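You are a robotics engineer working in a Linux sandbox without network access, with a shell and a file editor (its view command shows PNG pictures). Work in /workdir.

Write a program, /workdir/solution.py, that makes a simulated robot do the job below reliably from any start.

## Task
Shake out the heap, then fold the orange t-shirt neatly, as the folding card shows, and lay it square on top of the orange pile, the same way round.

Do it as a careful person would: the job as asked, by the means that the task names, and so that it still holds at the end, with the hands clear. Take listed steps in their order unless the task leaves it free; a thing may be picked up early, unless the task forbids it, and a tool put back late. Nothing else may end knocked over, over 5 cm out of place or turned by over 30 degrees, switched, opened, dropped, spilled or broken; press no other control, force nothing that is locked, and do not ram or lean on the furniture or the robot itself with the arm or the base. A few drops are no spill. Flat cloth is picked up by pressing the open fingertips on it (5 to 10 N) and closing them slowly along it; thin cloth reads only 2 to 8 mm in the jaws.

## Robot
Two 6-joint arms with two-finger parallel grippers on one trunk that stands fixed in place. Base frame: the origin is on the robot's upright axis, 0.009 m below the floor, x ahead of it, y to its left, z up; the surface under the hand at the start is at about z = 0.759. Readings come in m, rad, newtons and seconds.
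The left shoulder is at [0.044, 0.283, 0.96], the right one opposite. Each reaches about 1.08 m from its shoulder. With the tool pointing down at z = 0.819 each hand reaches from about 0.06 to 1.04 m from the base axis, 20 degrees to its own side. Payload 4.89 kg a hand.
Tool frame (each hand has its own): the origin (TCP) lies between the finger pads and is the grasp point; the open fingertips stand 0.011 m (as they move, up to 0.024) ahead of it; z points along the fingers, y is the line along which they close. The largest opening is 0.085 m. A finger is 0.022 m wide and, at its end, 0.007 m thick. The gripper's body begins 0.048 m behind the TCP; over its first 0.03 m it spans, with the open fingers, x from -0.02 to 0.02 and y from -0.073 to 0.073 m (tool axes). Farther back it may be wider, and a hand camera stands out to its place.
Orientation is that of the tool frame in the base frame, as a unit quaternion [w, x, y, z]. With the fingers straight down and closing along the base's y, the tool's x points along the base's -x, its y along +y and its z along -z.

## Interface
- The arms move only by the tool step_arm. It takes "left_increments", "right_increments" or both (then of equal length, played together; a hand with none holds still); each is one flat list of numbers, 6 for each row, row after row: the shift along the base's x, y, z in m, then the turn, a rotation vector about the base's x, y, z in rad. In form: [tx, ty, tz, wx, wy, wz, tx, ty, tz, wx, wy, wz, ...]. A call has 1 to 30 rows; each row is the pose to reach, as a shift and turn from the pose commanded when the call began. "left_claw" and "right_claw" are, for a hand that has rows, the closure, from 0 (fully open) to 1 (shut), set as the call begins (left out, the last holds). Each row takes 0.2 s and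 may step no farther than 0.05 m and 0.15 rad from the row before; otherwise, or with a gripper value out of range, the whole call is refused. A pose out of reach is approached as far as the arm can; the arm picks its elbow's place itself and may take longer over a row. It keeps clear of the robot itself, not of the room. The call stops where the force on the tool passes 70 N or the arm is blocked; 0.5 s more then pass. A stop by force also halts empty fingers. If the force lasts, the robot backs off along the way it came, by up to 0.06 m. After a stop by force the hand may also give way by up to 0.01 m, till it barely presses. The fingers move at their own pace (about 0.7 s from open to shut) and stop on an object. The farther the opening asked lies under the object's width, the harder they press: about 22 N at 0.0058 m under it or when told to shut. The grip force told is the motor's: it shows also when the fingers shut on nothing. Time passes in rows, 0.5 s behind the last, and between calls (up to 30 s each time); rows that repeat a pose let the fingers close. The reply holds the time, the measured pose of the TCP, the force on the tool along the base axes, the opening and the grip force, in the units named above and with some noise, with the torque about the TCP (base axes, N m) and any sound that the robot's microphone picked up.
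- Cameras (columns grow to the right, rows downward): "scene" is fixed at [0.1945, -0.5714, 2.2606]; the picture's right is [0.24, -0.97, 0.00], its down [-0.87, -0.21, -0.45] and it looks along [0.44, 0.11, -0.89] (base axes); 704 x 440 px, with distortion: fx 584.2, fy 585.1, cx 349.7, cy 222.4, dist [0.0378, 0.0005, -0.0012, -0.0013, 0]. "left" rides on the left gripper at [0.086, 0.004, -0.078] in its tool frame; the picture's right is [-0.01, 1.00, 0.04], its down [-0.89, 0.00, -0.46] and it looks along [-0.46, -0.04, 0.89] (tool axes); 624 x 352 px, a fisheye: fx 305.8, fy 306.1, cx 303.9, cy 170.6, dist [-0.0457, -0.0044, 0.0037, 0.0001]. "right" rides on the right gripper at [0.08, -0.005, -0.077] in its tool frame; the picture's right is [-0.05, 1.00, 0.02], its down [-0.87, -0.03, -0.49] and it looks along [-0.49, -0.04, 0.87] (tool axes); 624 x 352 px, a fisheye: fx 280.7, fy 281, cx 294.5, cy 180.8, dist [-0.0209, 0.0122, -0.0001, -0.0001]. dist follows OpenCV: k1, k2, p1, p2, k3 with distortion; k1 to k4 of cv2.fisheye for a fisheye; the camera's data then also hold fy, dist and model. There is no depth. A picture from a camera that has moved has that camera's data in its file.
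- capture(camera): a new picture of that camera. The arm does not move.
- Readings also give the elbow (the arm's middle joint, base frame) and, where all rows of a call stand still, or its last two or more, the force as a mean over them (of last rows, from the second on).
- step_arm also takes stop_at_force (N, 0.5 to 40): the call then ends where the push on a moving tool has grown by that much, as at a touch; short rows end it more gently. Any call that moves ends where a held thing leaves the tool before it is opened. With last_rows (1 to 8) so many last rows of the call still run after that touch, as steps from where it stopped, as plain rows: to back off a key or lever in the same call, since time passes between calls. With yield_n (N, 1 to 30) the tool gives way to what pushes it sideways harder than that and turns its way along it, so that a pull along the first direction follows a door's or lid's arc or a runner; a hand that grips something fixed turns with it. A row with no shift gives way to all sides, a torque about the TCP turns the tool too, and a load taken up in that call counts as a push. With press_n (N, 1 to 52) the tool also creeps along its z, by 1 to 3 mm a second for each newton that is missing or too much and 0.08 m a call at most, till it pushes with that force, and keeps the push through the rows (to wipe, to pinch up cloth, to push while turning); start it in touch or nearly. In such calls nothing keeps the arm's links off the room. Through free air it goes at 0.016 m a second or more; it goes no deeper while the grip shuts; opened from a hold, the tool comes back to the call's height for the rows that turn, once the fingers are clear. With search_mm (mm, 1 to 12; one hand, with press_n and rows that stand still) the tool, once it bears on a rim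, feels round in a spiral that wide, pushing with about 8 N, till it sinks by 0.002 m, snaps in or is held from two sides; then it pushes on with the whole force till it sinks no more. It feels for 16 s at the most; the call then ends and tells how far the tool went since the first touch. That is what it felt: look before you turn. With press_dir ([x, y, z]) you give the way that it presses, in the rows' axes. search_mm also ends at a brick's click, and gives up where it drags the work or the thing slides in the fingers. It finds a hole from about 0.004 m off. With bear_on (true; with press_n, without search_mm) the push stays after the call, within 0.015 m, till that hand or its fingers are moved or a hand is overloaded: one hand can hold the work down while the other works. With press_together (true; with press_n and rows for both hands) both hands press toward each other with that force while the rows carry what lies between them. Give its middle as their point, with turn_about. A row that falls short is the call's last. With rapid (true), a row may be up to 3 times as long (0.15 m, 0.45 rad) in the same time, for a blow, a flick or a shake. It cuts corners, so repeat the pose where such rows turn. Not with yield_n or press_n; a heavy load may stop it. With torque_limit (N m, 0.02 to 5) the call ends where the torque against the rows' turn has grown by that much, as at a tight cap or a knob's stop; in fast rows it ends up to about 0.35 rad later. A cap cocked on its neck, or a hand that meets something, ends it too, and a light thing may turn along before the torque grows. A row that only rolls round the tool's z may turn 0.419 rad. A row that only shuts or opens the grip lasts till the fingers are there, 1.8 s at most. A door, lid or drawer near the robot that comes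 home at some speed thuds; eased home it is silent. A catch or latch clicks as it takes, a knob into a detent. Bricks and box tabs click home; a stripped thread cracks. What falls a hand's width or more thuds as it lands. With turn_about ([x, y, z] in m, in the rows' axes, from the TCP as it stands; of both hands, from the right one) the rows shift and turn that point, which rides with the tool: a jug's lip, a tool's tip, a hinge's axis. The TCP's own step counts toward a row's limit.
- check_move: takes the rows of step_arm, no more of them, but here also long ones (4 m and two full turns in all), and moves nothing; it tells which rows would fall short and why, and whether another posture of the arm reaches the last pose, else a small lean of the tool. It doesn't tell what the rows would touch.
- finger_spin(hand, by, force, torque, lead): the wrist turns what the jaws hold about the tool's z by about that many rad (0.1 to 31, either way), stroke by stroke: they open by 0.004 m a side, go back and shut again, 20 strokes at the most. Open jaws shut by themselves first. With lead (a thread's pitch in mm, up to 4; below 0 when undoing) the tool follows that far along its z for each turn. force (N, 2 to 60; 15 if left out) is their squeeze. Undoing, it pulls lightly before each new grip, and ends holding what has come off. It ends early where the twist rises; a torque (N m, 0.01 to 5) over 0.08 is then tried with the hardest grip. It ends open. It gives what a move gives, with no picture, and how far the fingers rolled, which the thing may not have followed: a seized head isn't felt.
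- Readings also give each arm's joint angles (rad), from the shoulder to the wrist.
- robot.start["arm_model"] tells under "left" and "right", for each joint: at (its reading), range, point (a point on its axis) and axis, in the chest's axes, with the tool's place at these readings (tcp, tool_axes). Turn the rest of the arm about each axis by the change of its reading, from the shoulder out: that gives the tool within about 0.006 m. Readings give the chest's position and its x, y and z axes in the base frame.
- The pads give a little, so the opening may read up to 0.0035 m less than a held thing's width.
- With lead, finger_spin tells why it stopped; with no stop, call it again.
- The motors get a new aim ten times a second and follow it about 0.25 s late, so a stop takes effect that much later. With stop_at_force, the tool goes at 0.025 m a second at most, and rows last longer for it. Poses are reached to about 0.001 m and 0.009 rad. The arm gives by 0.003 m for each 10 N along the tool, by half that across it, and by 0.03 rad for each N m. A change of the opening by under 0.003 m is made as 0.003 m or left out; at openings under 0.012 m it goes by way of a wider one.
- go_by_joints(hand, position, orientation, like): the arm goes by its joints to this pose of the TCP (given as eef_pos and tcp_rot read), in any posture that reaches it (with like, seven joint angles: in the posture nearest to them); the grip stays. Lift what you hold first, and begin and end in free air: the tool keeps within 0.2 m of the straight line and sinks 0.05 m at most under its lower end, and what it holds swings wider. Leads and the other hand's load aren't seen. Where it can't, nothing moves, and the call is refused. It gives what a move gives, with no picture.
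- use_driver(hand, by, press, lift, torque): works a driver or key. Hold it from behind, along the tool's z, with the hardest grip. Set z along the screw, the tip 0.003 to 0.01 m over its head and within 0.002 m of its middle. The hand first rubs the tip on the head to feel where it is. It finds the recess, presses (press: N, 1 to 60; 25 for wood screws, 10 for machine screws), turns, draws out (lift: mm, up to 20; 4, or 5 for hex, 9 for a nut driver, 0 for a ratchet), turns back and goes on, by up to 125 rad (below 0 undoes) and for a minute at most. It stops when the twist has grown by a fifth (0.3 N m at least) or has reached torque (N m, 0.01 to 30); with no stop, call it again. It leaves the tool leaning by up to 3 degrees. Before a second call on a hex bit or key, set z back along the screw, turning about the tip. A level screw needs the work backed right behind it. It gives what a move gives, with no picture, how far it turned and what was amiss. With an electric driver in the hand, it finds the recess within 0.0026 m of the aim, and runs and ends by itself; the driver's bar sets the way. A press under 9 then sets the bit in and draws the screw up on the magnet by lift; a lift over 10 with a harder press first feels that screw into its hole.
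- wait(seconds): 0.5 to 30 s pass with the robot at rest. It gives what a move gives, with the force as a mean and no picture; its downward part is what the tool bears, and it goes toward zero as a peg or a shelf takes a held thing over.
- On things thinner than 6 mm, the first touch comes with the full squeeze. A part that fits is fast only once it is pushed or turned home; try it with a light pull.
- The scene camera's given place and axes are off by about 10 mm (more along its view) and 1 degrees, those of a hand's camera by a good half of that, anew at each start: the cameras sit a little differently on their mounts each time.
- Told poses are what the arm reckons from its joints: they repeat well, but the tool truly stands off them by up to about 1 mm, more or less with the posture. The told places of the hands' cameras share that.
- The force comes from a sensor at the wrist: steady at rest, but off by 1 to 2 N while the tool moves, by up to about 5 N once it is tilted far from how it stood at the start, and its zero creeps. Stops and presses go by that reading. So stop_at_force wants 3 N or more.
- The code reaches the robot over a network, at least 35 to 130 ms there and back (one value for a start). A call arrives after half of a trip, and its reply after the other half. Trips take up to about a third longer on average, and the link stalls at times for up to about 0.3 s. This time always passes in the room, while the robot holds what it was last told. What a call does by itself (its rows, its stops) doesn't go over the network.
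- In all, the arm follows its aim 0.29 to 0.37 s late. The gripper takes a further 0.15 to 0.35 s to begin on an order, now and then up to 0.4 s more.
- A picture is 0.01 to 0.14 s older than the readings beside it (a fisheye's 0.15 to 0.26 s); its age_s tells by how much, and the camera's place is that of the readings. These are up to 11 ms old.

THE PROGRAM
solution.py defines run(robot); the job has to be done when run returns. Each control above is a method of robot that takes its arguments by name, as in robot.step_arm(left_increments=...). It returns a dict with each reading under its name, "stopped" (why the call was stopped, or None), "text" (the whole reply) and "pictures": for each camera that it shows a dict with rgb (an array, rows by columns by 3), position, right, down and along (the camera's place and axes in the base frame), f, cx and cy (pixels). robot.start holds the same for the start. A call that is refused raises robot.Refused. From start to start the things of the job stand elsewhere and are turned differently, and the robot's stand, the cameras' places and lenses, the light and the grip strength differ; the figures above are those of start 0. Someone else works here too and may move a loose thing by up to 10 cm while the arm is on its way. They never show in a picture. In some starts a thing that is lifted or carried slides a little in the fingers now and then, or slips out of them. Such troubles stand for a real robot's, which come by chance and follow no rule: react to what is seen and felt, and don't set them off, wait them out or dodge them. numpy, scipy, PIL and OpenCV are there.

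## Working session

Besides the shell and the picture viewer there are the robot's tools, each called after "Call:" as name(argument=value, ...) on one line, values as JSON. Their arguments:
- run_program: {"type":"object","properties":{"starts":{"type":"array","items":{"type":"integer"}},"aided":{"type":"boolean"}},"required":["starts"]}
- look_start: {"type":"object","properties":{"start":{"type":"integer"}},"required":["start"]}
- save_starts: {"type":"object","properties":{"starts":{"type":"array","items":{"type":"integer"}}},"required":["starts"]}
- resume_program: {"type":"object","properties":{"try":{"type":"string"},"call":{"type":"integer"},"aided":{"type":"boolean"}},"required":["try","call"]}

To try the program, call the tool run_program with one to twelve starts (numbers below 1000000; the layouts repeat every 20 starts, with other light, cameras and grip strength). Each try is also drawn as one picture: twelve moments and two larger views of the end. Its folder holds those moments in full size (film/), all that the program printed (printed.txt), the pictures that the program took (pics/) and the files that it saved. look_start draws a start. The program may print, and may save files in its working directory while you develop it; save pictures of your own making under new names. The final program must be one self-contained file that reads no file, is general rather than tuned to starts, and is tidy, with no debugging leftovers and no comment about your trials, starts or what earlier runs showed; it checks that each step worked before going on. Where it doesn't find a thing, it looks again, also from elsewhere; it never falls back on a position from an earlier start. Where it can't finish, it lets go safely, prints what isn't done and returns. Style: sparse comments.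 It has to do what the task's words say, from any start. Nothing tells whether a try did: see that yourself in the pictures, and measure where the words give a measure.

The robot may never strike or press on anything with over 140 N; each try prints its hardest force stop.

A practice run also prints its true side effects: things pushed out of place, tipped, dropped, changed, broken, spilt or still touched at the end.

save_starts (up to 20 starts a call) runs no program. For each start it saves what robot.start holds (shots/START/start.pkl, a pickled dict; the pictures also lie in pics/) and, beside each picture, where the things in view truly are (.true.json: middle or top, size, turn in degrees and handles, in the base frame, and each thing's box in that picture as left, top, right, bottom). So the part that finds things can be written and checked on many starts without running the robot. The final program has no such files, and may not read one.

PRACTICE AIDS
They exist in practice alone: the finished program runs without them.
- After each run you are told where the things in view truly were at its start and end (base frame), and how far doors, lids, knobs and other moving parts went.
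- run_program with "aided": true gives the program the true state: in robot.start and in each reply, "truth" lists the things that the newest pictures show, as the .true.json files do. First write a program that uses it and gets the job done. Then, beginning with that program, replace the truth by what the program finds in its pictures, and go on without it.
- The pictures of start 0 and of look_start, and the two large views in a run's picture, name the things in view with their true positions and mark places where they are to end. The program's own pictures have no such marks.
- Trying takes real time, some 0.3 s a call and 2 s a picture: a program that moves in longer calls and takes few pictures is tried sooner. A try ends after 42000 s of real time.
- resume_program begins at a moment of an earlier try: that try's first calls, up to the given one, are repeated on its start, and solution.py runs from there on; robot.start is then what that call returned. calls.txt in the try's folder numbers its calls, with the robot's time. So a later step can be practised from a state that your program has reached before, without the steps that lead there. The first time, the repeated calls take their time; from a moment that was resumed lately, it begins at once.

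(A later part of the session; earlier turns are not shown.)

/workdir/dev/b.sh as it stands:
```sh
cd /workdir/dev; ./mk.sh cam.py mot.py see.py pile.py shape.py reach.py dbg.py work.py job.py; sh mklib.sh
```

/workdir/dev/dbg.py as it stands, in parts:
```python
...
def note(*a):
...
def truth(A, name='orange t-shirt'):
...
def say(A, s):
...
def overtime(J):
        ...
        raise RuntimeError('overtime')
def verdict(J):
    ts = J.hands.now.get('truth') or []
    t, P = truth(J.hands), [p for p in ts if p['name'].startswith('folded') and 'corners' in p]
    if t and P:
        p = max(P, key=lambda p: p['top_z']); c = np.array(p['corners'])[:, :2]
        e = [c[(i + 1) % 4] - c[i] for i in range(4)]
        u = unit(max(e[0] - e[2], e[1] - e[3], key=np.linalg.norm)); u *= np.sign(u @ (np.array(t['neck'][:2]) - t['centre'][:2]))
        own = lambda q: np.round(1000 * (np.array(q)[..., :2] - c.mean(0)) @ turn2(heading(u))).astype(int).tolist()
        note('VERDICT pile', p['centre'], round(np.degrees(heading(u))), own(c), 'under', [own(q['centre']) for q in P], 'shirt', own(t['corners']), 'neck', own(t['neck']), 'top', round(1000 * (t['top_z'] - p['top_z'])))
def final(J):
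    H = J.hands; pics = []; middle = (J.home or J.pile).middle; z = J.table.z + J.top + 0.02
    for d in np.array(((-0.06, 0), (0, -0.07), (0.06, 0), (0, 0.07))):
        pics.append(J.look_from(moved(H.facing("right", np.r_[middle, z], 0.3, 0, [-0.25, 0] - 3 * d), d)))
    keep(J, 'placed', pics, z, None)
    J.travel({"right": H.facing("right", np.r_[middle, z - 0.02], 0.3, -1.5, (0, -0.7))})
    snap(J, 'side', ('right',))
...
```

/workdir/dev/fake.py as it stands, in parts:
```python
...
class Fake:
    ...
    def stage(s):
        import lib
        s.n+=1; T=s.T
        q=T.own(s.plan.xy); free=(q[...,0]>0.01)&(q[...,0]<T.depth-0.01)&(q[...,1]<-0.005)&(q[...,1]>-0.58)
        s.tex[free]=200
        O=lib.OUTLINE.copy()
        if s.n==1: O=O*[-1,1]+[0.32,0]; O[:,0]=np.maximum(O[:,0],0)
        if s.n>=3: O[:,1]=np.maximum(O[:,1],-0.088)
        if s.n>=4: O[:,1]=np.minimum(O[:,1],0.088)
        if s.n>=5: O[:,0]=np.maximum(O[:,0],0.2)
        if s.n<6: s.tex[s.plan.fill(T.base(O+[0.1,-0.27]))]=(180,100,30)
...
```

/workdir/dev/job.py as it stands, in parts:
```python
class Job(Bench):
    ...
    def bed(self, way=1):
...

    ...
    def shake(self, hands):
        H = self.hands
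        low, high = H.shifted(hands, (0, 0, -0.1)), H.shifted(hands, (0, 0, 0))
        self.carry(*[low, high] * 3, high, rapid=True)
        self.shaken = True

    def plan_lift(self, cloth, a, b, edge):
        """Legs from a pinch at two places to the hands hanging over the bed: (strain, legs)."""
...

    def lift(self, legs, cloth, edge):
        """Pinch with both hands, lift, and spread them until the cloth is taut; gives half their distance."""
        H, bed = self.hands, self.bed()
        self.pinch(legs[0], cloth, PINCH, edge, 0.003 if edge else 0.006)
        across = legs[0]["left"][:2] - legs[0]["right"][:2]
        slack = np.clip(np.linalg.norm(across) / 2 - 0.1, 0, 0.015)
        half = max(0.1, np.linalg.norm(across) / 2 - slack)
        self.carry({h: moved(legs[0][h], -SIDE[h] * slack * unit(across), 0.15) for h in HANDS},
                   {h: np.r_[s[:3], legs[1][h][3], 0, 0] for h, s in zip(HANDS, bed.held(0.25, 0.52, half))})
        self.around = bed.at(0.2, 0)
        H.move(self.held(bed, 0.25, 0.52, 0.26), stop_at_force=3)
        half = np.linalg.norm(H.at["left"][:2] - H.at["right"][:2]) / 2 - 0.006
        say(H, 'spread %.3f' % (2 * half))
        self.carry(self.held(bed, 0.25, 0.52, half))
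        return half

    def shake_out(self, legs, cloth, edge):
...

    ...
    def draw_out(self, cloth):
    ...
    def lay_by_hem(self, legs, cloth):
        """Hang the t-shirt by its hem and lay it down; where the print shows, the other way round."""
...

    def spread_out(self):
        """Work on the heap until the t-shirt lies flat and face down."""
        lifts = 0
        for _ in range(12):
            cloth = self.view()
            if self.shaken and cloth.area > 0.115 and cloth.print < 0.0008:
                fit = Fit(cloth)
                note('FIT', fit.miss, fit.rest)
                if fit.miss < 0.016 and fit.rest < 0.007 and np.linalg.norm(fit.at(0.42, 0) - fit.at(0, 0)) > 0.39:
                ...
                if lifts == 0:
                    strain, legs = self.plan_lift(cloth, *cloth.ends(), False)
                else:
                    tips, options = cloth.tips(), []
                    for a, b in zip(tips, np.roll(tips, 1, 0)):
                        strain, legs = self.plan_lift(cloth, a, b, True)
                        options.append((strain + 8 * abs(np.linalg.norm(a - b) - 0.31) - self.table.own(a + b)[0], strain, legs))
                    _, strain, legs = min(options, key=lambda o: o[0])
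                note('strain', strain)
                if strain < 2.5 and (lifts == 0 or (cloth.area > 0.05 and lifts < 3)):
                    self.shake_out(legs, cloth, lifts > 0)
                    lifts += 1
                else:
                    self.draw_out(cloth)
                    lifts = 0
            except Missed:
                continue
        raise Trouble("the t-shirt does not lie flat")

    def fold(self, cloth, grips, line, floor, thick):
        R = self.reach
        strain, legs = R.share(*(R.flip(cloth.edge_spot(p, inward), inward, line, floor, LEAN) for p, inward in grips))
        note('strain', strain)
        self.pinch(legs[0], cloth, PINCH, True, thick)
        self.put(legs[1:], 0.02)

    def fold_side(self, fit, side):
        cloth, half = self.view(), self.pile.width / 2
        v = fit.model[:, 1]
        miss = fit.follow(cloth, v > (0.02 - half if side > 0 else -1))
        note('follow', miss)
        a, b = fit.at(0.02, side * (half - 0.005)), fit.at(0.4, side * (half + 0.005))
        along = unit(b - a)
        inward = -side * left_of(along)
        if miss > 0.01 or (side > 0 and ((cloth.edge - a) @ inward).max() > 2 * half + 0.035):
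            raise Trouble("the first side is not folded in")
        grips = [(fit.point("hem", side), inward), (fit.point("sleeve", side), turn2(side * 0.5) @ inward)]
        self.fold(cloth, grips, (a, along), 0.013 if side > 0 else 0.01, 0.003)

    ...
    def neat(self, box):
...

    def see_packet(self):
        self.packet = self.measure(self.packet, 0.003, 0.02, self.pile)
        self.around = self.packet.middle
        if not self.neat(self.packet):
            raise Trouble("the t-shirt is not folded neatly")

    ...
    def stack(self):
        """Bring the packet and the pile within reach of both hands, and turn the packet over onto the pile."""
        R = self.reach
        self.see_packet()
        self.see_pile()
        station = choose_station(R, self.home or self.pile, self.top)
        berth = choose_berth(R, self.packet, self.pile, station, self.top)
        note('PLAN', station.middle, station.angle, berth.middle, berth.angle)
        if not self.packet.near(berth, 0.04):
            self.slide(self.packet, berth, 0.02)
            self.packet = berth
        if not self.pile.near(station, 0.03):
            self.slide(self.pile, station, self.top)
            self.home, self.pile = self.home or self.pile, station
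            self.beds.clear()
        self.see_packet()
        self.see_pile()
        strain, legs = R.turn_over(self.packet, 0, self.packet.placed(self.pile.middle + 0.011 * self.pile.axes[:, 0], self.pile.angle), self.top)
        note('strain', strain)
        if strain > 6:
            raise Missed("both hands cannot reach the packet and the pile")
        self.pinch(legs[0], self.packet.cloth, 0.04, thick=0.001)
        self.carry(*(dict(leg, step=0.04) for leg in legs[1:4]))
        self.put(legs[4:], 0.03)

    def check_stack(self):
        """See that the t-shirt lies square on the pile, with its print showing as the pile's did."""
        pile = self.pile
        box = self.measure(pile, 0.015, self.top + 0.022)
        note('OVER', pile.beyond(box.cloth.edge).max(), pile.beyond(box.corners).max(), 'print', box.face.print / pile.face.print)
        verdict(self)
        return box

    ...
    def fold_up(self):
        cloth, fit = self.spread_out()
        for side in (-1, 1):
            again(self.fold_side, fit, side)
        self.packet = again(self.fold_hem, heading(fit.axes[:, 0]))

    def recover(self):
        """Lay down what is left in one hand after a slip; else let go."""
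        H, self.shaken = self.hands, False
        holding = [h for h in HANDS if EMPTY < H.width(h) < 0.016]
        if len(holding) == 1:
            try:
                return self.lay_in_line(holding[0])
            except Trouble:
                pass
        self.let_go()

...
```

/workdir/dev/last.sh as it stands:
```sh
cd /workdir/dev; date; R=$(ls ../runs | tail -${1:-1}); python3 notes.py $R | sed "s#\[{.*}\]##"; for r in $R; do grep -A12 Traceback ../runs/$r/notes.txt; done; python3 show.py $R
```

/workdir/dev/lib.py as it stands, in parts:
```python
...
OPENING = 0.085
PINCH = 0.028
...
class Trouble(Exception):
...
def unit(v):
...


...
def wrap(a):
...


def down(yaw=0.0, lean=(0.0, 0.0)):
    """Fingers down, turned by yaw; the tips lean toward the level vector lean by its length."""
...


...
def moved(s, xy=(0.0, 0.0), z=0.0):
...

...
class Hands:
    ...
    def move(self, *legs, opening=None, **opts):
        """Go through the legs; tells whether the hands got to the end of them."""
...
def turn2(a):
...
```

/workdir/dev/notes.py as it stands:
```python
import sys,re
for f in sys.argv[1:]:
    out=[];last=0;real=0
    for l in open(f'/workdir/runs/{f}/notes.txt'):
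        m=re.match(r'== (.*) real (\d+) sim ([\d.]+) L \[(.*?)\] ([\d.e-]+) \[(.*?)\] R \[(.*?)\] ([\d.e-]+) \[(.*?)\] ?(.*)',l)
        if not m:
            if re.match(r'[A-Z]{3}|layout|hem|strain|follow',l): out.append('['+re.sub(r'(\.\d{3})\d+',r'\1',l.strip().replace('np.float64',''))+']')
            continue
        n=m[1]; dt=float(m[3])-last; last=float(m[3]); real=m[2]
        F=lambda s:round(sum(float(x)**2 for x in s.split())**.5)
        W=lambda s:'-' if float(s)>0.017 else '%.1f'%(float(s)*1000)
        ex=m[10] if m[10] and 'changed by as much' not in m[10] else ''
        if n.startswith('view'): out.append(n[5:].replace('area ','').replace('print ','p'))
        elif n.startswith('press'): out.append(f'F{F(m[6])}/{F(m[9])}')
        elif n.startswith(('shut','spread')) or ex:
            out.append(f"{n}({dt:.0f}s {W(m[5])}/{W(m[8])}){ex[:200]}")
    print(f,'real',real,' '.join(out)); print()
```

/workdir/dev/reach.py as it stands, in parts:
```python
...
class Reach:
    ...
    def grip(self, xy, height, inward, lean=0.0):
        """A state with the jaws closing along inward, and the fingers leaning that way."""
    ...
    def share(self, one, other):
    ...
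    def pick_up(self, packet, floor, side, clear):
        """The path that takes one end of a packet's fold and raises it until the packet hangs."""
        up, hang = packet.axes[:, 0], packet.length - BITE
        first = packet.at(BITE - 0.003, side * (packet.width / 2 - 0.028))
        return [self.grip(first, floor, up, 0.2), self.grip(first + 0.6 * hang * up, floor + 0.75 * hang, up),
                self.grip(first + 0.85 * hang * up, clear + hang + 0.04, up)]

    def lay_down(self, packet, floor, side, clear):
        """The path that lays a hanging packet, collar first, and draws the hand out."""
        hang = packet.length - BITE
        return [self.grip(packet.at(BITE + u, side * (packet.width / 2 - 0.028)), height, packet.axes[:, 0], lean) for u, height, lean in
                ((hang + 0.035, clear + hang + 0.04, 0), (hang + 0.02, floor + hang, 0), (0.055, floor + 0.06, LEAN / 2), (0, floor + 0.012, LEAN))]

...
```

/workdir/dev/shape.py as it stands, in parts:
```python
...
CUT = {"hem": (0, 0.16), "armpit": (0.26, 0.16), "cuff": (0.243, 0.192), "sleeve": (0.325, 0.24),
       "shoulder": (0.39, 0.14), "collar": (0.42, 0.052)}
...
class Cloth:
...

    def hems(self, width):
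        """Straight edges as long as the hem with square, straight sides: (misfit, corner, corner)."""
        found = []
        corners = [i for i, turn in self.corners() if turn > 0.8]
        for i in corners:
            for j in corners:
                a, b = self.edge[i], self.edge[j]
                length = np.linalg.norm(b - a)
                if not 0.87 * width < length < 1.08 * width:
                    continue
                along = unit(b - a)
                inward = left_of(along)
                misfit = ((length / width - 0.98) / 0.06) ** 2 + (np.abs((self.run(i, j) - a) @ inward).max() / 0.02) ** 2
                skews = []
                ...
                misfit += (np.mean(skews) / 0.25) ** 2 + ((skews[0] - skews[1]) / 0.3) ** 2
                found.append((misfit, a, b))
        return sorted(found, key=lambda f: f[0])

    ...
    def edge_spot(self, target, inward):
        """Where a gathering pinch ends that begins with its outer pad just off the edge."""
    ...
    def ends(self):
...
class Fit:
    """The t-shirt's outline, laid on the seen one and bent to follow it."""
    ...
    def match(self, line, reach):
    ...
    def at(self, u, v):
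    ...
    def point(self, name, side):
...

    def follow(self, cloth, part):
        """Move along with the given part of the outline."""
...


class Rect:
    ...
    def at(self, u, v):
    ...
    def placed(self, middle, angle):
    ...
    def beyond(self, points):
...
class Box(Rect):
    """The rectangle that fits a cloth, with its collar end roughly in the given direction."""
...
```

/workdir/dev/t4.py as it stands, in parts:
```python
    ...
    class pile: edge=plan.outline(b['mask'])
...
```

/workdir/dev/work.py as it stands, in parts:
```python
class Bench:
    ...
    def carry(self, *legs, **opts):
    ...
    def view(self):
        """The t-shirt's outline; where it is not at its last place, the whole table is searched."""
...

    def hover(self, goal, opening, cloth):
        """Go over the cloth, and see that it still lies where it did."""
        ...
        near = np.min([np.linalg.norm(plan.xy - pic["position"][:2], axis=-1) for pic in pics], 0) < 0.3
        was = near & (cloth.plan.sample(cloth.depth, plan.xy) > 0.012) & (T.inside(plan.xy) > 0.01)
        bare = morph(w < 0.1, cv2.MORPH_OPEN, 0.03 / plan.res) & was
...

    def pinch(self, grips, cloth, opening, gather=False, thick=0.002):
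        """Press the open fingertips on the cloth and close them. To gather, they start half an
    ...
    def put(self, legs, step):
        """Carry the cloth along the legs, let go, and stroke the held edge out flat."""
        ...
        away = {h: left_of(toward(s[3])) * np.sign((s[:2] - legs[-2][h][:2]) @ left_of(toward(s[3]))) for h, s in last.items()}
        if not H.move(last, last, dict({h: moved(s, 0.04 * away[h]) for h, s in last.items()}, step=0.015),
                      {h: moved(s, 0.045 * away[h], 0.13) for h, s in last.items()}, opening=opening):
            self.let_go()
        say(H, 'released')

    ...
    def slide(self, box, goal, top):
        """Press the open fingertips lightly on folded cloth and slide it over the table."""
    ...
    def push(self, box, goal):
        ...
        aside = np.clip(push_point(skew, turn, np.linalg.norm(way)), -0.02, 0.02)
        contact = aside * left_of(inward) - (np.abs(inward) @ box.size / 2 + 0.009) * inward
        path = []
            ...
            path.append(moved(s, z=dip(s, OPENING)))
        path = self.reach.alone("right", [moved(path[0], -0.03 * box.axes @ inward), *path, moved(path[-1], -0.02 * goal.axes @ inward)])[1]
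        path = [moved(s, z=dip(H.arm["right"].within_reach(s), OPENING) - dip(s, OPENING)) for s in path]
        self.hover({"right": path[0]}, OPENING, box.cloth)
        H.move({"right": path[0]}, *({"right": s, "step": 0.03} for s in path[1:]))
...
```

View /workdir/pics/a.png

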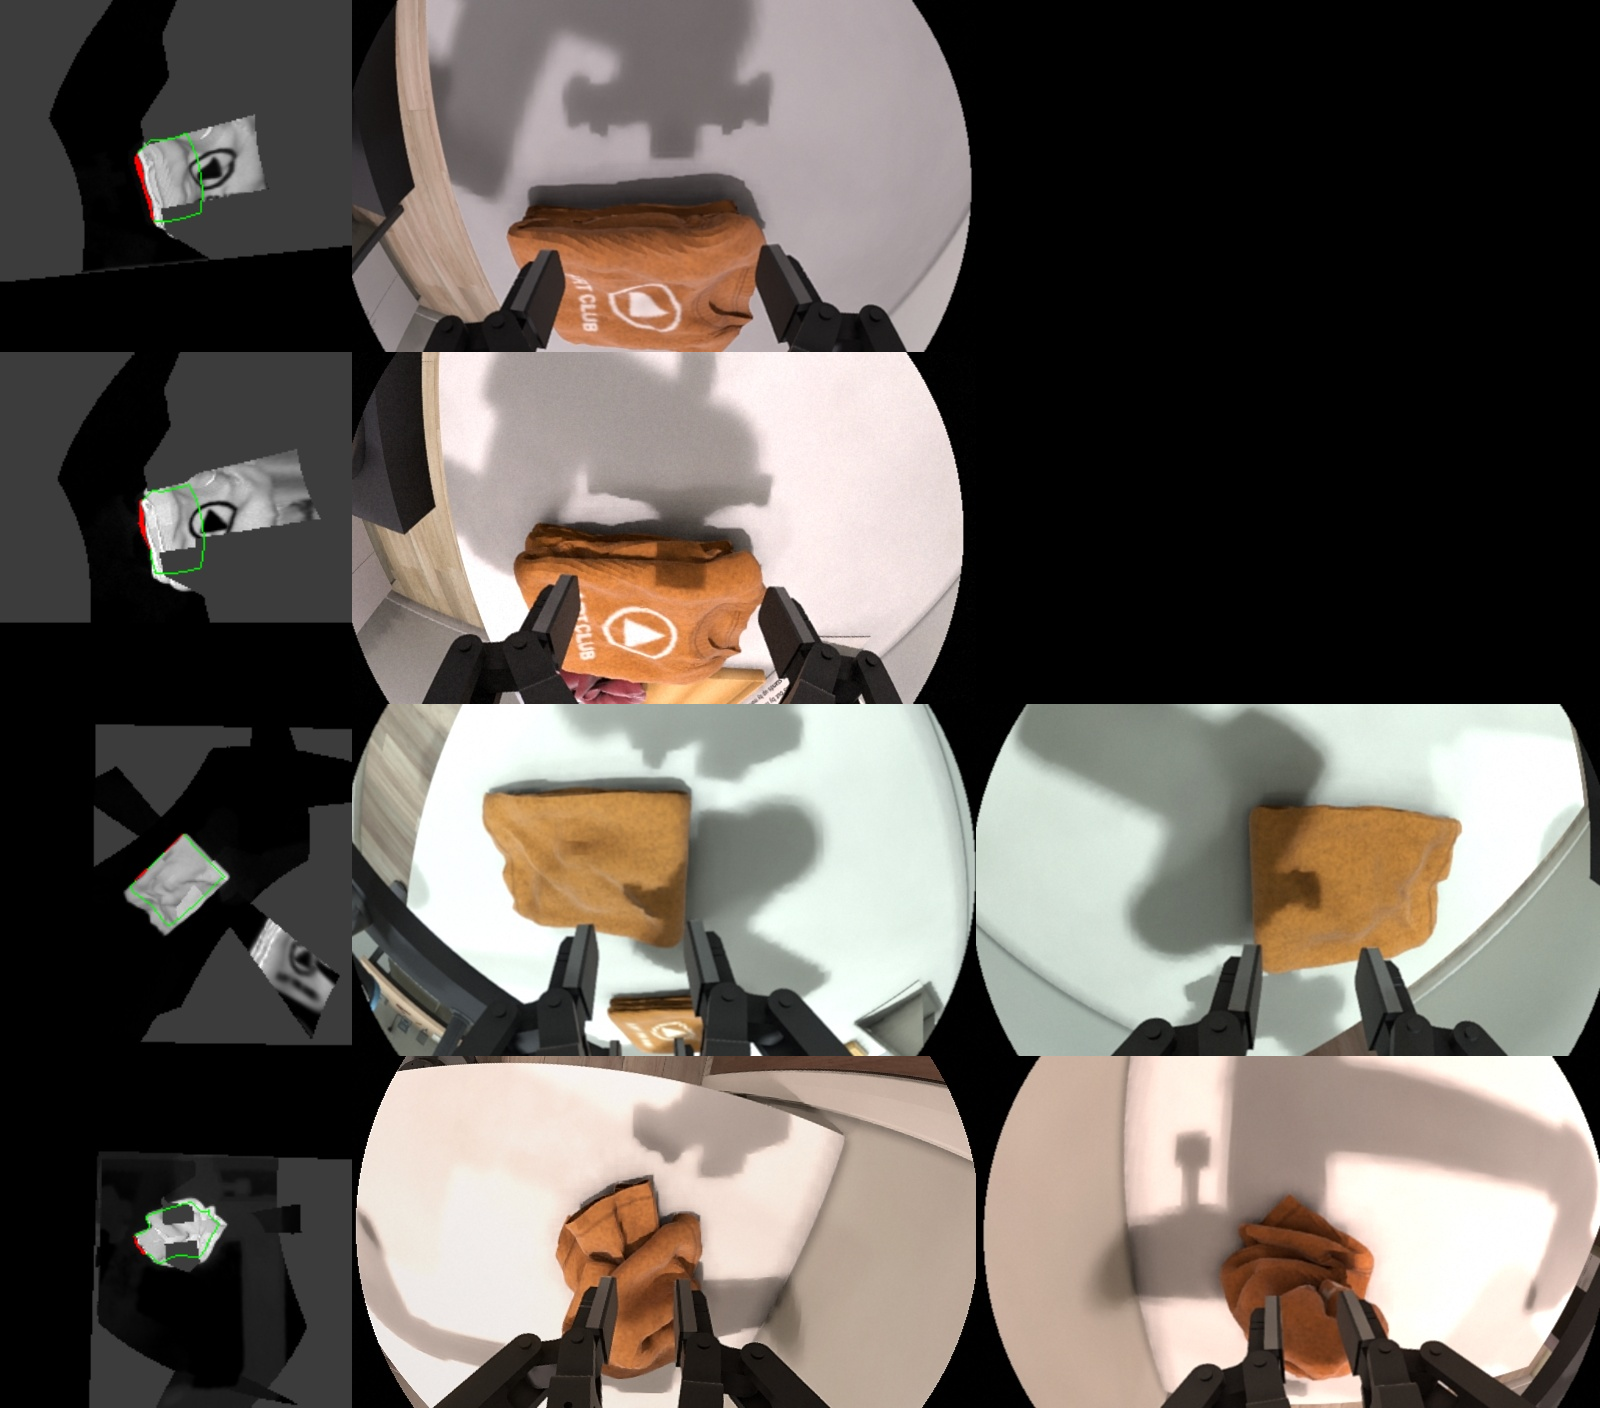

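```bash
cd /workdir/dev && python3 - <<'E'
def sub(f,*pairs):
    s=open(f).read()
    for a,b in zip(pairs[::2],pairs[1::2]):
        assert s.count(a)==1,(f,a,s.count(a)); s=s.replace(a,b)
    open(f,'w').write(s)
open('ed.py','w').write('''def sub(f,*pairs):
    s=open(f).read()
    for a,b in zip(pairs[::2],pairs[1::2]):
        assert s.count(a)==1,(f,a,s.count(a)); s=s.replace(a,b)
    open(f,'w').write(s)
def span(f,a,b,new):
    s=open(f).read(); i=s.index(a); j=s.index(b,i) if b else len(s); open(f,'w').write(s[:i]+new+s[j:])
''')
from ed import *
sub('work.py',"def hover(self, goal, opening, cloth):","def hover(self, goal, opening, cloth, margin=0.013):",
"cloth.depth, plan.xy) > 0.012)","cloth.depth, plan.xy) > margin)",
'''self.hover({"right": path[0]}, OPENING, box.cloth)''','''self.hover({"right": path[0]}, OPENING, box.cloth, 0.035)''',
"(np.abs(inward) @ box.size / 2 + 0.009) * inward","(np.abs(inward) @ self.pile.size / 2 - 0.004) * inward",
"moved(path[0], -0.03 * box.axes @ inward), *path, moved(path[-1], -0.02 * goal.axes @ inward)","moved(path[0], -0.05 * box.axes @ inward), *path, moved(path[-1], -0.04 * goal.axes @ inward)",
'''        if not H.move(last, last, dict({h: moved(s, 0.04 * away[h]) for h, s in last.items()}, step=0.015),
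                      {h: moved(s, 0.045 * away[h], 0.13) for h, s in last.items()}, opening=opening):
''','''        out = lambda far, up, lean: {h: np.r_[moved(s, far * away[h], up)[:4], lean * s[4:]] for h, s in last.items()}
        if not H.move(last, last, dict(out(0.04, 0, 0.75), step=0.015), out(0.045, 0.13, 0.6), opening=opening):
''')
sub('reach.py',"clear + hang + 0.04, up)]","clear + hang + 0.07, up)]","((hang + 0.035, clear + hang + 0.04, 0),","((hang + 0.035, clear + hang + 0.07, 0),")
sub('shape.py','''    def follow(self''','''    def span(self, name):
        return np.linalg.norm(self.point(name, 1) - self.point(name, -1))

    def whole(self):
        return self.miss < 0.017 and self.rest < 0.007 and np.linalg.norm(self.at(0.42, 0) - self.at(0, 0)) > 0.39

    def follow(self''')
sub('job.py',"self.pile.middle + 0.011 * self.pile.axes[:, 0]","self.pile.middle - 0.003 * self.pile.axes[:, 0]",
"a, b = fit.at(0.02, side * (half - 0.005)), fit.at(0.4, side * (half + 0.005))","a, b = fit.at(0.02, side * (half - 0.01)), fit.at(0.4, side * (half - 0.002))")
span('job.py',"    def spread_out","    def fold(self",'''    def pull_sleeves(self, cloth, fit):
        """Take both sleeves by their tips and pull them out from under the shoulders."""
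        H, R, ways = self.hands, self.reach, []
        for side in (1, -1):
            inward = -side * fit.axes[:, 1]
            sleeve = cloth.edge[np.linalg.norm(cloth.edge - fit.point("sleeve", side), axis=1) < 0.06]
            tip = cloth.edge_spot(sleeve[np.argmax(sleeve @ fit.axes @ [0.3, side])], inward)
            level = tip + fit.axes[:, 0] * ((fit.at(CUT["sleeve"][0], 0) - tip) @ fit.axes[:, 0])
            ways.append([R.grip(tip, 0, inward), R.grip(level, 0.045, inward, 0.35), R.grip(level - 0.08 * inward, 0.045, inward, 0.35)])
        strain, legs = R.share(*ways)
        note('strain', strain)
        self.pinch(legs[0], cloth, PINCH, True, 0.003)
        self.carry(legs[1])
        H.move(legs[2], stop_at_force=3)
        say(H, 'spread %.3f' % np.linalg.norm(H.at["left"][:2] - H.at["right"][:2]))
        eased = lambda by, height: {h: moved(s, -by * unit((legs[2][h] - legs[1][h])[:2]), height - 0.045) for h, s in H.at.items()}
        self.put([eased(0.012, 0.03), eased(0.01, 0.004)], 0.02)

    def spread_out(self):
        """Work on the heap until the t-shirt lies flat and face down."""
        lifts, pulls, laid, slid = 0, 0, False, False
        for _ in range(14):
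            cloth = self.view()
            fit = Fit(cloth)
            note('FIT', fit.miss, fit.span("hem"), fit.span("sleeve"))
            overtime(self)
            try:
                if laid and fit.whole() and cloth.print < 0.0008:
                    if fit.span("sleeve") > 0.47 or pulls == 2:
                        return fit
                    pulls += 1
                    self.pull_sleeves(cloth, fit)
                    continue
                hem = [fit.point("hem", side) for side in (1, -1)] if fit.whole() else cloth.hem(2 * CUT["hem"][1])
                strain, legs = self.plan_lift(cloth, *hem, True) if hem else (np.inf, None)
                laid = False
                if strain < 2.5:
                    self.lay_by_hem(legs, cloth)
                    laid, pulls = True, 0
                    continue
                strain, legs = self.plan_turn(cloth) if lifts else self.plan_lift(cloth, *cloth.ends(), False)
                note('strain', strain)
                if strain > 1.2 and cloth.area < 0.045 and not slid:
                    heap = Box(cloth, 0)
                    self.slide(heap, heap.placed(self.bed().at(0.32, 0), heap.angle), 0.03)
                    self.around, slid = self.bed().at(0.32, 0), True
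                elif strain < 2.5 and (lifts == 0 or (cloth.area > 0.05 and lifts < 3)):
                    self.shake_out(legs, cloth, lifts > 0)
                    lifts += 1
                else:
                    self.draw_out(cloth)
                    lifts = 0
            except Missed:
                continue
        raise Trouble("the t-shirt does not lie flat")

''')
sub('job.py','''    def lift(self''','''    def plan_turn(self, cloth):
        """The best lift by two neighbouring corners of the outline, as far apart as the hem's."""
        tips, options = cloth.tips(), []
        for a, b in zip(tips, np.roll(tips, 1, 0)):
            strain, legs = self.plan_lift(cloth, a, b, True)
            options.append((strain + 8 * abs(np.linalg.norm(a - b) - 0.31) - self.table.own(a + b)[0], strain, legs))
        return min(options, key=lambda o: o[0])[1:]

    def lift(self''',"cloth, fit = self.spread_out()","fit = self.spread_out()","        H, self.shaken = self.hands, False\n","        H = self.hands\n",
'''        note('strain', strain)
        self.pinch(legs[0], cloth, PINCH, True, thick)''','''        note('strain', strain)
        if strain > 8:
            raise Trouble("the t-shirt lies out of reach")
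        self.pinch(legs[0], cloth, PINCH, True, thick)''')
sub('shape.py','''    def hems(self, width):
        """Straight edges as long as the hem with square, straight sides: (misfit, corner, corner)."""
        found = []
''','''    def hem(self, width):
        """The corners of a straight edge as long as the hem with square, straight sides, if there is one."""
        found = [(4, None)]
''','''                found.append((misfit, a, b))
        return sorted(found, key=lambda f: f[0])''','''                found.append((misfit, (a, b)))
        return min(found, key=lambda f: f[0])[1]''')
span('dbg.py','def verdict','def final','''def verdict(J, angle=None):
    ts = J.hands.now.get('truth') or []
    t, P = truth(J.hands), [p for p in ts if p['name'].startswith('folded') and 'corners' in p]
    if t and P:
        p = max(P, key=lambda p: p['top_z']); c = np.array(p['centre'])[:2]
        own = lambda q: np.round(1000 * (np.array(q)[..., :2] - c) @ turn2(J.pile.angle if angle is None else angle)).astype(int).tolist()
        q = sorted(own(t['corners']), key=lambda q: (q[0] > 0, q[1]))
        if angle is None: note('VERDICT', *q, 'neck', own(t['neck']), 'top', round(1000 * (t['top_z'] - p['top_z'])), 'seen', own(J.pile.middle))
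        else: note('PUSHED home', own(J.home.middle), round(wrap(angle - J.home.angle), 2), 'neck', own(t['neck']))
''')
sub('job.py','''self.top + 0.022)
            verdict(self)''','''self.top + 0.022)
            verdict(self, box.angle)''',"        self.put(legs[4:], 0.03)","        say(self.hands, 'hang')\n        self.put(legs[4:], 0.03)",
"note('OVER', pile.beyond(box.cloth.edge).max(), pile.beyond(box.corners).max(), 'print', box.face.print / pile.face.print)",
"note('OVER', *(np.round(1000 * (f((box.cloth.edge - pile.middle) @ pile.axes, axis=0) - f((pile.cloth.edge - pile.middle) @ pile.axes, axis=0))) for f in (np.min, np.max)), box.size, 'print', box.face.print / pile.face.print)",
"        if not self.neat(self.packet):","        note('PACKET', self.packet.size, self.packet.excess, self.packet.fill)\n        if not self.neat(self.packet):")
open('notes.py','w').write(r'''import sys,re
for f in sys.argv[1:]:
    out=[];real=0
    for l in open(f'/workdir/runs/{f}/notes.txt'):
        m=re.match(r'== (.*) real (\d+) sim ([\d.]+) L \[(.*?)\] ([\d.e-]+) \[(.*?)\] R \[(.*?)\] ([\d.e-]+) \[(.*?)\] ?(.*)',l)
        if not m:
            w=l.split()
            if not w or w[0] in('BOX','BED','TOP','PLAN','follow') or (w[0] in('HOVER','HALF') and (w[-1]=='None' or float(w[-1])<4)) or (w[0]=='strain' and float(w[-1])<1): continue
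            if re.match(r'[A-Z]{3}|strain',l): out.append('['+re.sub(r'(\.\d{3})\d+',r'\1',l.strip().replace('np.float64','')).replace(' 0.',' .').replace(', ',',')[:330]+']')
            continue
        n=m[1]; real=m[2]
        F=lambda s:round(sum(float(x)**2 for x in s.split())**.5)
        W=lambda s:'-' if float(s)>0.017 else '%.1f'%(float(s)*1000)
        ex=re.sub(r"'stops so far: \d+'",'',m[10]) if m[10] and 'changed by as much' not in m[10] else ''
        ex='' if len(ex)<6 else ex
        if n.startswith('view'):
            if '_view' in n: out.append(n[5:].replace('_view area ',':').replace(' print ','p').replace('p0',''))
        elif n.startswith('press') and max(F(m[6]),F(m[9]))>10: out.append(f'F{F(m[6])}/{F(m[9])}')
        elif n.startswith(('shut','spread')) or ex:
            out.append(f"{n.replace('shut','')}({W(m[5])}/{W(m[8])}){ex[:200]}")
    print(f,'real',real,' '.join(out)); print()
''')
E
sed -i 's/if s.n==1: O=O\*\[-1,1\]/if s.n==2: O[:,1]=np.clip(O[:,1],-0.205,0.205)\n        if s.n==1: O=O*[-1,1]/; s/s.n>=5/s.n>=6/; s/s.n>=4/s.n>=5/; s/s.n>=3/s.n>=4/; s/s.n<6/s.n<7/' fake.py
sh b.sh; for k in 16 14; do python3 fake.py $k | tail -2; grep "FIT\|spread\|strain\|PLAN\|TROUB\|FAIL" /tmp/fake/notes.txt | head -18| cut -c1-130; done
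```

```text
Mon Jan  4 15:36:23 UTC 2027
sim 1108.799999999997
FIT 0.033130726154648335 0.3121407132471521 0.4073554757646461
strain 3.0332101408659087
FIT 0.033264395949423785 0.310977412286441 0.40557306570402313
strain 3.0546846466669293
FIT 0.019256659233344395 0.3152101932920204 0.46917173411185936
== spread 0.292 real 5 sim 96.6 L [0.603 0.187 1.277] 0.004 [0. 0. 0.] R [ 0.691 -0.104  1.277] 0.004 [0. 0. 0.] ['']
FIT 0.00661632111708106 0.31567456505799213 0.41661421923349995
strain 0.19999999999943746
== spread 0.515 real 5 sim 118.6 L [0.627 0.379 0.802] 0.004 [0. 0. 0.] R [ 0.662 -0.135  0.802] 0.004 [0. 0. 0.] ['']
FIT 0.0028587369767119897 0.31717964796173675 0.4754199486580221
strain 0.00635818889713855
strain 0.19829317241490768
strain 0.23109104593387306
TROUBLE tion.py", line 1515, in again     return step(*args)   File "/workdir/solution.py", line 1436, in stack     self.see_packe
FIT 0.03304236848233763 0.23231521783559878 0.40828371918066225
strain 0.07704640590106264
== spread 0.237 real 7 sim 203.6 L [0.611 0.161 1.277] 0.004 [0. 0. 0.] R [ 0.683 -0.077  1.277] 0.004 [0. 0. 0.] ['']
FIT 0.032683778487663996 0.31704428971561804 0.39129137806206704

sim 1012.9999999999973
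FIT 0.03394059530213478 0.27059191402869975 0.47018169904385637
strain 0.0406513638515369
== spread 0.240 real 5 sim 56.8 L [ 0.602 -0.194  1.275] 0.004 [0. 0. 0.] R [ 0.588 -0.446  1.277] 0.004 [0. 0. 0.] ['']
FIT 0.019544276648283936 0.3169324079446463 0.47258369550161927
== spread 0.294 real 6 sim 82.2 L [ 0.604 -0.168  1.276] 0.004 [0. 0. 0.] R [ 0.586 -0.473  1.277] 0.004 [0. 0. 0.] ['']
FIT 0.006919319632596397 0.31589637802151477 0.4139971831596671
strain 0.1955619132004332
== spread 0.514 real 7 sim 108.2 L [ 0.617 -0.085  0.802] 0.004 [0. 0. 0.] R [ 0.66  -0.597  0.802] 0.004 [0. 0. 0.] ['']
FIT 0.003035889933882399 0.31664642790597214 0.476388870611644
strain 2.2037041780385027
strain 0.3143460407168117
strain 0.8058470843560264
PLAN [ 0.506 -0.368] -0.259564341364515 [ 0.737 -0.22 ] 3.839724354387525
TROUBLE tion.py", line 1515, in again     return step(*args)   File "/workdir/solution.py", line 1448, in stack     self.see_packe
FIT 0.032337351742207414 0.3208879200313651 0.4715905409438124
strain 0.14411331499910918
== spread 0.240 real 15 sim 241.2 L [ 0.627 -0.244  1.275] 0.004 [0. 0. 0.] R [ 0.57  -0.489  1.277] 0.004 [0. 0. 0.] ['']
FIT 0.03276408761420032 0.22864984747433525 0.4106785814937277
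```

Call:
run_program(starts=[22,54,36,28,35,37], aided=true)

```text
start 22: the program ran to its end; ended at 314 s after 176 calls; force stops 0; side effects: none; picture: runs/019_start22/film.png
truly, at the start (base frame, m): orange t-shirt middle [0.776, -0.144, 0.781], its own corners (two of the hem, then the upper outer ends) [[0.855, -0.15, 0.751], [0.782, -0.148, 0.75], [0.74, -0.039, 0.75], [0.82, -0.227, 0.75]], the middle of its top edge [0.696, -0.11, 0.754], 21% lying open; folded orange t-shirt middle [0.554, -0.668, 0.779]; folded orange t-shirt middle [0.554, -0.668, 0.759]
truly, at the end (base frame, m): orange t-shirt middle [0.61, -0.193, 0.753], its own corners (two of the hem, then the upper outer ends) [[0.386, -0.361, 0.751], [0.391, -0.034, 0.756], [0.693, -0.033, 0.754], [0.704, -0.361, 0.756]], the middle of its top edge [0.807, -0.182, 0.751], 92% lying open
truly, parts that move: light switch rocker turns from -7 (shut) to 7 (open) degrees: 7 at the start, 7 to 7 on the way, 7 at the end; door lever turns from 0 (shut) to 40 (open) degrees: -0 at the start, -0 to -0 on the way, -0 at the end
spread_out()
  File "solution.py", line 1357, in spread_out
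    overtime(self)
    ~~~~~~~~^^^^^^
  File "solution.py", line 970, in overtime
    raise RuntimeError('overtime')
RuntimeError: overtime

start 54: the program ran to its end; ended at 333 s after 174 calls; force stops 0; side effects: none; picture: runs/019_start54/film.png
truly, at the start (base frame, m): orange t-shirt middle [0.783, -0.22, 0.779], its own corners (two of the hem, then the upper outer ends) [[0.861, -0.23, 0.749], [0.789, -0.225, 0.749], [0.751, -0.115, 0.749], [0.823, -0.306, 0.749]], the middle of its top edge [0.704, -0.184, 0.753], 20% lying open; folded orange t-shirt middle [0.511, -0.823, 0.777]; folded orange t-shirt middle [0.511, -0.823, 0.757]
truly, at the end (base frame, m): orange t-shirt middle [0.582, -0.306, 0.752], its own corners (two of the hem, then the upper outer ends) [[0.364, -0.466, 0.759], [0.379, -0.146, 0.752], [0.668, -0.066, 0.756], [0.651, -0.508, 0.756]], the middle of its top edge [0.754, -0.307, 0.749], 88% lying open; light switch rocker middle [1.003, -0.246, 1.19], turned to 7.0 degrees (shut -7.0, open 7.0)
truly, parts that move: light switch rocker turns from -7 (shut) to 7 (open) degrees: 7 at the start, 7 to 7 on the way, 7 at the end; door lever turns from 0 (shut) to 40 (open) degrees: -0 at the start, -0 to -0 on the way, -0 at the end
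spread_out()
  File "solution.py", line 1357, in spread_out
    overtime(self)
    ~~~~~~~~^^^^^^
  File "solution.py", line 970, in overtime
    raise RuntimeError('overtime')
RuntimeError: overtime

start 36: the program ran to its end; ended at 382 s after 226 calls; force stops 0; side effects: none; picture: runs/019_start36/film.png
truly, at the start (base frame, m): orange t-shirt middle [0.807, 0.24, 0.788], its own corners (two of the hem, then the upper outer ends) [[0.878, 0.276, 0.758], [0.815, 0.24, 0.758], [0.723, 0.312, 0.758], [0.888, 0.191, 0.758]], the middle of its top edge [0.721, 0.228, 0.762], 20% lying open; folded orange t-shirt middle [0.571, -0.373, 0.786]; folded orange t-shirt middle [0.571, -0.373, 0.766]
truly, at the end (base frame, m): orange t-shirt middle [0.542, -0.394, 0.806], its own corners (two of the hem, then the upper outer ends) [[0.6, -0.323, 0.799], [0.626, -0.428, 0.801], [0.569, -0.345, 0.807], [0.579, -0.416, 0.813]], the middle of its top edge [0.67, -0.362, 0.799], 30% lying open; folded orange t-shirt middle [0.556, -0.381, 0.785]; folded orange t-shirt middle [0.557, -0.381, 0.766]; red drape middle [0.469, -0.636, 0.775], its own corners [[0.435, -0.623, 0.757], [0.396, -0.696, 0.774], [0.548, -0.686, 0.757], [0.483, -0.545, 0.757]], 28% lying open
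truly, parts that move: light switch rocker turns from -7 (shut) to 7 (open) degrees: 7 at the start, 7 to 7 on the way, 7 at the end; door lever turns from 0 (shut) to 40 (open) degrees: -0 at the start, -0 to -0 on the way, -0 at the end

start 28: the program ran to its end; ended at 354 s after 200 calls; force stops 0; side effects: club pile was pushed out of place; picture: runs/019_start28/film.png
truly, at the start (base frame, m): orange t-shirt middle [0.706, 0.231, 0.79], its own corners (two of the hem, then the upper outer ends) [[0.785, 0.223, 0.759], [0.712, 0.226, 0.759], [0.673, 0.336, 0.759], [0.748, 0.147, 0.759]], the middle of its top edge [0.627, 0.267, 0.763], 20% lying open; door lever middle [1.034, 0.561, 1.029], turned to -0.0 degrees (shut 0.0, open 40.0)
truly, at the end (base frame, m): orange t-shirt middle [0.454, 0.047, 0.791], its own corners (two of the hem, then the upper outer ends) [[0.436, -0.016, 0.759], [0.543, 0.03, 0.804], [0.428, 0.28, 0.778], [0.496, -0.113, 0.76]], the middle of its top edge [0.355, 0.068, 0.774], 39% lying open; folded orange t-shirt middle [0.493, 0.081, 0.786]; folded orange t-shirt middle [0.494, 0.079, 0.767]
truly, parts that move: door lever turns from 0 (shut) to 40 (open) degrees: -0 at the start, -0 to -0 on the way, -0 at the end; light switch rocker turns from -7 (shut) to 7 (open) degrees: 7 at the start, 7 to 7 on the way, 7 at the end
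spread_out()
  File "solution.py", line 1357, in spread_out
    overtime(self)
    ~~~~~~~~^^^^^^
  File "solution.py", line 970, in overtime
    raise RuntimeError('overtime')
RuntimeError: overtime

start 35: the program ran to its end; ended at 370 s after 187 calls; force stops 0; side effects: none; picture: runs/019_start35/film.png
truly, at the start (base frame, m): orange t-shirt middle [0.811, 0.252, 0.783], its own corners (two of the hem, then the upper outer ends) [[0.877, 0.296, 0.753], [0.819, 0.253, 0.752], [0.719, 0.312, 0.752], [0.897, 0.214, 0.752]], the middle of its top edge [0.728, 0.229, 0.756], 20% lying open
truly, at the end (base frame, m): orange t-shirt middle [0.625, 0.052, 0.758], its own corners (two of the hem, then the upper outer ends) [[0.455, -0.136, 0.759], [0.398, 0.101, 0.753], [0.638, 0.211, 0.752], [0.794, -0.019, 0.767]], the middle of its top edge [0.81, 0.149, 0.766], 78% lying open; light switch rocker middle [1.004, 0.221, 1.194], turned to 7.0 degrees (shut -7.0, open 7.0)
truly, parts that move: light switch rocker turns from -7 (shut) to 7 (open) degrees: 7 at the start, 7 to 7 on the way, 7 at the end; door lever turns from 0 (shut) to 40 (open) degrees: -0 at the start, -0 to -0 on the way, -0 at the end
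spread_out()
  File "solution.py", line 1357, in spread_out
    overtime(self)
    ~~~~~~~~^^^^^^
  File "solution.py", line 970, in overtime
    raise RuntimeError('overtime')
RuntimeError: overtime

start 37: the program ran to its end; ended at 370 s after 213 calls; force stops 0; side effects: none; picture: runs/019_start37/film.png
truly, at the start (base frame, m): orange t-shirt middle [0.859, -0.137, 0.785], its own corners (two of the hem, then the upper outer ends) [[0.938, -0.139, 0.755], [0.865, -0.141, 0.755], [0.817, -0.035, 0.755], [0.907, -0.218, 0.755]], the middle of its top edge [0.777, -0.108, 0.759], 21% lying open; folded orange t-shirt middle [0.45, -0.612, 0.783]; folded orange t-shirt middle [0.45, -0.612, 0.763]
truly, at the end (base frame, m): orange t-shirt middle [0.425, -0.611, 0.804], its own corners (two of the hem, then the upper outer ends) [[0.438, -0.56, 0.794], [0.491, -0.647, 0.794], [0.433, -0.536, 0.792], [0.5, -0.626, 0.8]], the middle of its top edge [0.546, -0.538, 0.782], 32% lying open; folded orange t-shirt middle [0.44, -0.614, 0.782]; folded orange t-shirt middle [0.44, -0.615, 0.763]
truly, parts that move: light switch rocker turns from -7 (shut) to 7 (open) degrees: 7 at the start, 7 to 7 on the way, 7 at the end; door lever turns from 0 (shut) to 40 (open) degrees: -0 at the start, -0 to -0 on the way, -0 at the end
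```

```bash
cd /workdir/dev && sh last.sh 6
```

```text
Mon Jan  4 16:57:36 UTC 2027
019_start22 real 4366 v04:0.0287 [FIT .034 .319 .445] (3.9/3.2) spread 0.501(3.7/3.2) v06:0.1032p1596 [FIT .024 .316 .484] (2.8/2.8) spread 0.316(2.3/2.8) v08:0.136 [FIT .012 .315 .414] (3.2/2.3) spread 0.496(3.2/2.3) v10:0.1216 [FIT .017 .313 .506] (3.7/3.2) spread 0.306(3.7/3.2) v12:0.1398 [FIT .008 .323 .428] (2.3/3.2) spread 0.421(2.1/3.2) v14:0.1307 [FIT .013 .320 .461] (3.7/4.4) spread 0.325(3.7/4.4) v16:0.1411 [FIT .008 .325 .435] (2.1/3.2) spread 0.419(2.1/3.2) v18:0.1318 [FIT .011 .323 .465] (4.4/3.7) spread 0.320(3.7/3.7) v20:0.1442 [FIT .007 .330 .441]

019_start28 real 4532 v04:0.0315 [FIT .034 .263 .468] (2.4/2.4) spread 0.489(2.4/2.0) v06:0.1037p1208 [FIT .023 .305 .485] (1.5/1.5) spread 0.307(1.3/1.5) v08:0.1439 [FIT .007 .320 .472] v09:0.1421 (2.0/2.8) v11:0.1095 (1.5/2.0) v13:0.0749 [STRIP [0.433 .172] .004 1.002] (2.0/2.4) [PACKET [0.207 .178] .010 1.011] [PACKET [0.21  .178] .009 .917] [TROUBLE e "solution.py",line 1515,in again     return step(*args)   File "solution.py",line 1448,in stack     self.see_packet()     ~~~~~~~~~~~~~~~^^   File "solution.py",line 1428,in see_packet     raise Trouble("the t-shirt is not folded neatly") <run_path>.Trouble: the t-shirt is not folded neatly] v20:0.0402 [FIT .033 .219 .392] (3.2/2.4) spread 0.248(3.2/2.4) CARRY FAILED(3.2/2.4)['left hand out of reach, approached as far as the arm can: row 24 (row 24: the arm would meet the other arm; short by 0.005 m and 0.07 rad)', 'right hand out of reach, approached as far as the arm ca [TROUBLE carry(*(dict(leg,step=step) for leg in legs[:-1] + [last]))     ~~~~~~~~~~^^^^^^^^^^^^^^^^^^^^^^^^^^^^^^^^^^^^^^^^^^^^^^^^^^^^^^^   File "solution.py",line 1025,in carry     raise Trouble("the t-shirt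 slipped or the way was blocked") <run_path>.Trouble: the t-shirt slipped or the way was blocked] v22:0.033p940 [FIT .031 .241 .439] (2.0/2.8) spread 0.476(2.0/2.8) v24:0.0192 [FIT .031 .295 .471] (3.2/-) v26:0.0139 [FIT .031 .303 .473]

019_start35 real 4712 v04:0.0319 [FIT .034 .311 .393] [strain 2.871] v06:0.0338 [FIT .033 .283 .469] (3.2/2.3) spread 0.457(2.9/2.3) v08:0.0991p1348 [FIT .025 .307 .468] (2.0/3.2) spread 0.307(2.0/3.2) v10:0.1403 [FIT .009 .317 .420] (2.9/3.6) spread 0.430(2.9/3.2) v12:0.129 [FIT .012 .313 .476] v13:0.1296 (3.2/2.9) v15:0.097 (2.0/2.0) v17:0.0725 [STRIP [0.387 .187] .013 1.001] [TROUBLE es[:,0]))                   ~~~~~^^^^^^^^^^^^^^^^^^^^^^^^^^^^^^^^^^^^^^^^   File "solution.py",line 1515,in again     return step(*args)   File "solution.py",line 1415,in fold_hem     raise Trouble("the sides are not folded in squarely") <run_path>.Trouble: the sides are not folded in squarely] v18:0.0717 [FIT .030 .215 .431] (2.3/1.6) spread 0.494(2.3/1.6) v20:0.0843 [FIT .025 .310 .372] (2.9/2.9) spread 0.313(2.3/2.9) v22:0.1227 [FIT .017 .318 .345] (2.9/3.2) spread 0.312(2.9/2.9) v24:0.1207 [FIT .016 .323 .335]

019_start36 real 3863 v04:0.0319 [FIT .033 .262 .469] [strain 3.272] v06:0.0322 [FIT .034 .290 .405] (2.9/1.9) spread 0.492(2.9/1.6) v08:0.1033p1148 [FIT .023 .305 .499] (1.9/2.4) spread 0.301(1.9/2.4) v10:0.1355 [FIT .010 .317 .412] (2.4/1.9) spread 0.450(2.4/1.9) v12:0.1358 [FIT .008 .317 .484] v13:0.1363 (2.9/2.9) v15:0.1024 (2.4/1.9) v17:0.0742 [STRIP [0.409 .182] .015 .998] (2.9/2.4) [PACKET [0.211 .187] .014 .973] [PACKET [0.219 .178] .006 .925] (5.6/6.0) [OVER [-21. -22.] [21.  4.] [0.244 .194] print .952] [VERDICT [-125,-85] [-109,88] [96,-108] [111,69] neck [113,-20] top 30 seen [-3,3]] [PUSHED home [13,4] -0.2 neck [115,-11]]

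019_start37 real 4255 v04:0.0313 [FIT .033 .261 .469] (3.2/3.2) spread 0.499(3.2/3.2) v06:0.1016p1276 [FIT .024 .308 .488] (2.4/2.7) spread 0.309(2.4/2.7) v08:0.1438 [FIT .006 .316 .464] (3.2/2.0) spread 0.480(3.2/2.0) v10:0.1328 [FIT .011 .313 .500] v11:0.1329 (2.4/3.6) v13:0.1007 (2.4/2.0) v15:0.0732 [STRIP [0.405 .179] .007 1.009] (2.0/2.0) [PACKET [0.225 .179] .011 1.000] [PACKET [0.231 .179] .012 .997] [strain 1.026] (6.0/4.4) [OVER [-18.  -5.] [35. 33.] [0.263 .193] print .961] [VERDICT [-118,-77] [-119,90] [134,-50] [120,105] neck [128,27] top 31 seen [-4,4]] [PUSHED home [1,-195] -0.42 neck [130,16]] [PUSHED home [7,-2] -0.04 neck [129,16]]

019_start54 real 4440 v04:0.0285 [FIT .034 .308 .406] (4.1/3.6) spread 0.435(4.1/3.1) v06:0.0976p1348 [FIT .025 .311 .436] (2.4/3.1) spread 0.312(2.4/3.1) v08:0.1369 [FIT .010 .320 .434] (3.6/2.4) spread 0.466(3.6/2.4) v10:0.1185 [FIT .018 .319 .474] (3.6/4.1) spread 0.313(3.1/4.1) v12:0.1411 [FIT .008 .324 .419] (2.9/3.1) spread 0.415(2.4/3.1) v14:0.1262 [FIT .014 .321 .447] (3.1/3.6) spread 0.316(3.1/3.6) v16:0.142 [FIT .007 .327 .433] (1.9/2.9) spread 0.414(1.9/2.4) v18:0.1332 [FIT .009 .320 .464] (3.6/3.1) spread 0.431(3.6/2.9) v20:0.133 [FIT .010 .320 .471]

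Traceback (most recent call last):
  File "solution.py", line 1526, in run
    job.work()
    ~~~~~~~~^^
  File "solution.py", line 1503, in work
    self.fold_up()
    ~~~~~~~~~~~~^^
  File "solution.py", line 1484, in fold_up
    fit = self.spread_out()
  File "solution.py", line 1357, in spread_out
    overtime(self)
    ~~~~~~~~^^^^^^
  File "solution.py", line 970, in overtime
Traceback (most recent call last):
  File "solution.py", line 1526, in run
    job.work()
    ~~~~~~~~^^
  File "solution.py", line 1503, in work
    self.fold_up()
    ~~~~~~~~~~~~^^
  File "solution.py", line 1484, in fold_up
    fit = self.spread_out()
  File "solution.py", line 1357, in spread_out
    overtime(self)
    ~~~~~~~~^^^^^^
  File "solution.py", line 970, in overtime
Traceback (most recent call last):
  File "solution.py", line 1526, in run
    job.work()
    ~~~~~~~~^^
  File "solution.py", line 1503, in work
    self.fold_up()
    ~~~~~~~~~~~~^^
  File "solution.py", line 1484, in fold_up
    fit = self.spread_out()
  File "solution.py", line 1357, in spread_out
    overtime(self)
    ~~~~~~~~^^^^^^
  File "solution.py", line 970, in overtime
Traceback (most recent call last):
  File "solution.py", line 1526, in run
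    job.work()
    ~~~~~~~~^^
  File "solution.py", line 1503, in work
    self.fold_up()
    ~~~~~~~~~~~~^^
  File "solution.py", line 1484, in fold_up
    fit = self.spread_out()
  File "solution.py", line 1357, in spread_out
    overtime(self)
    ~~~~~~~~^^^^^^
  File "solution.py", line 970, in overtime
```

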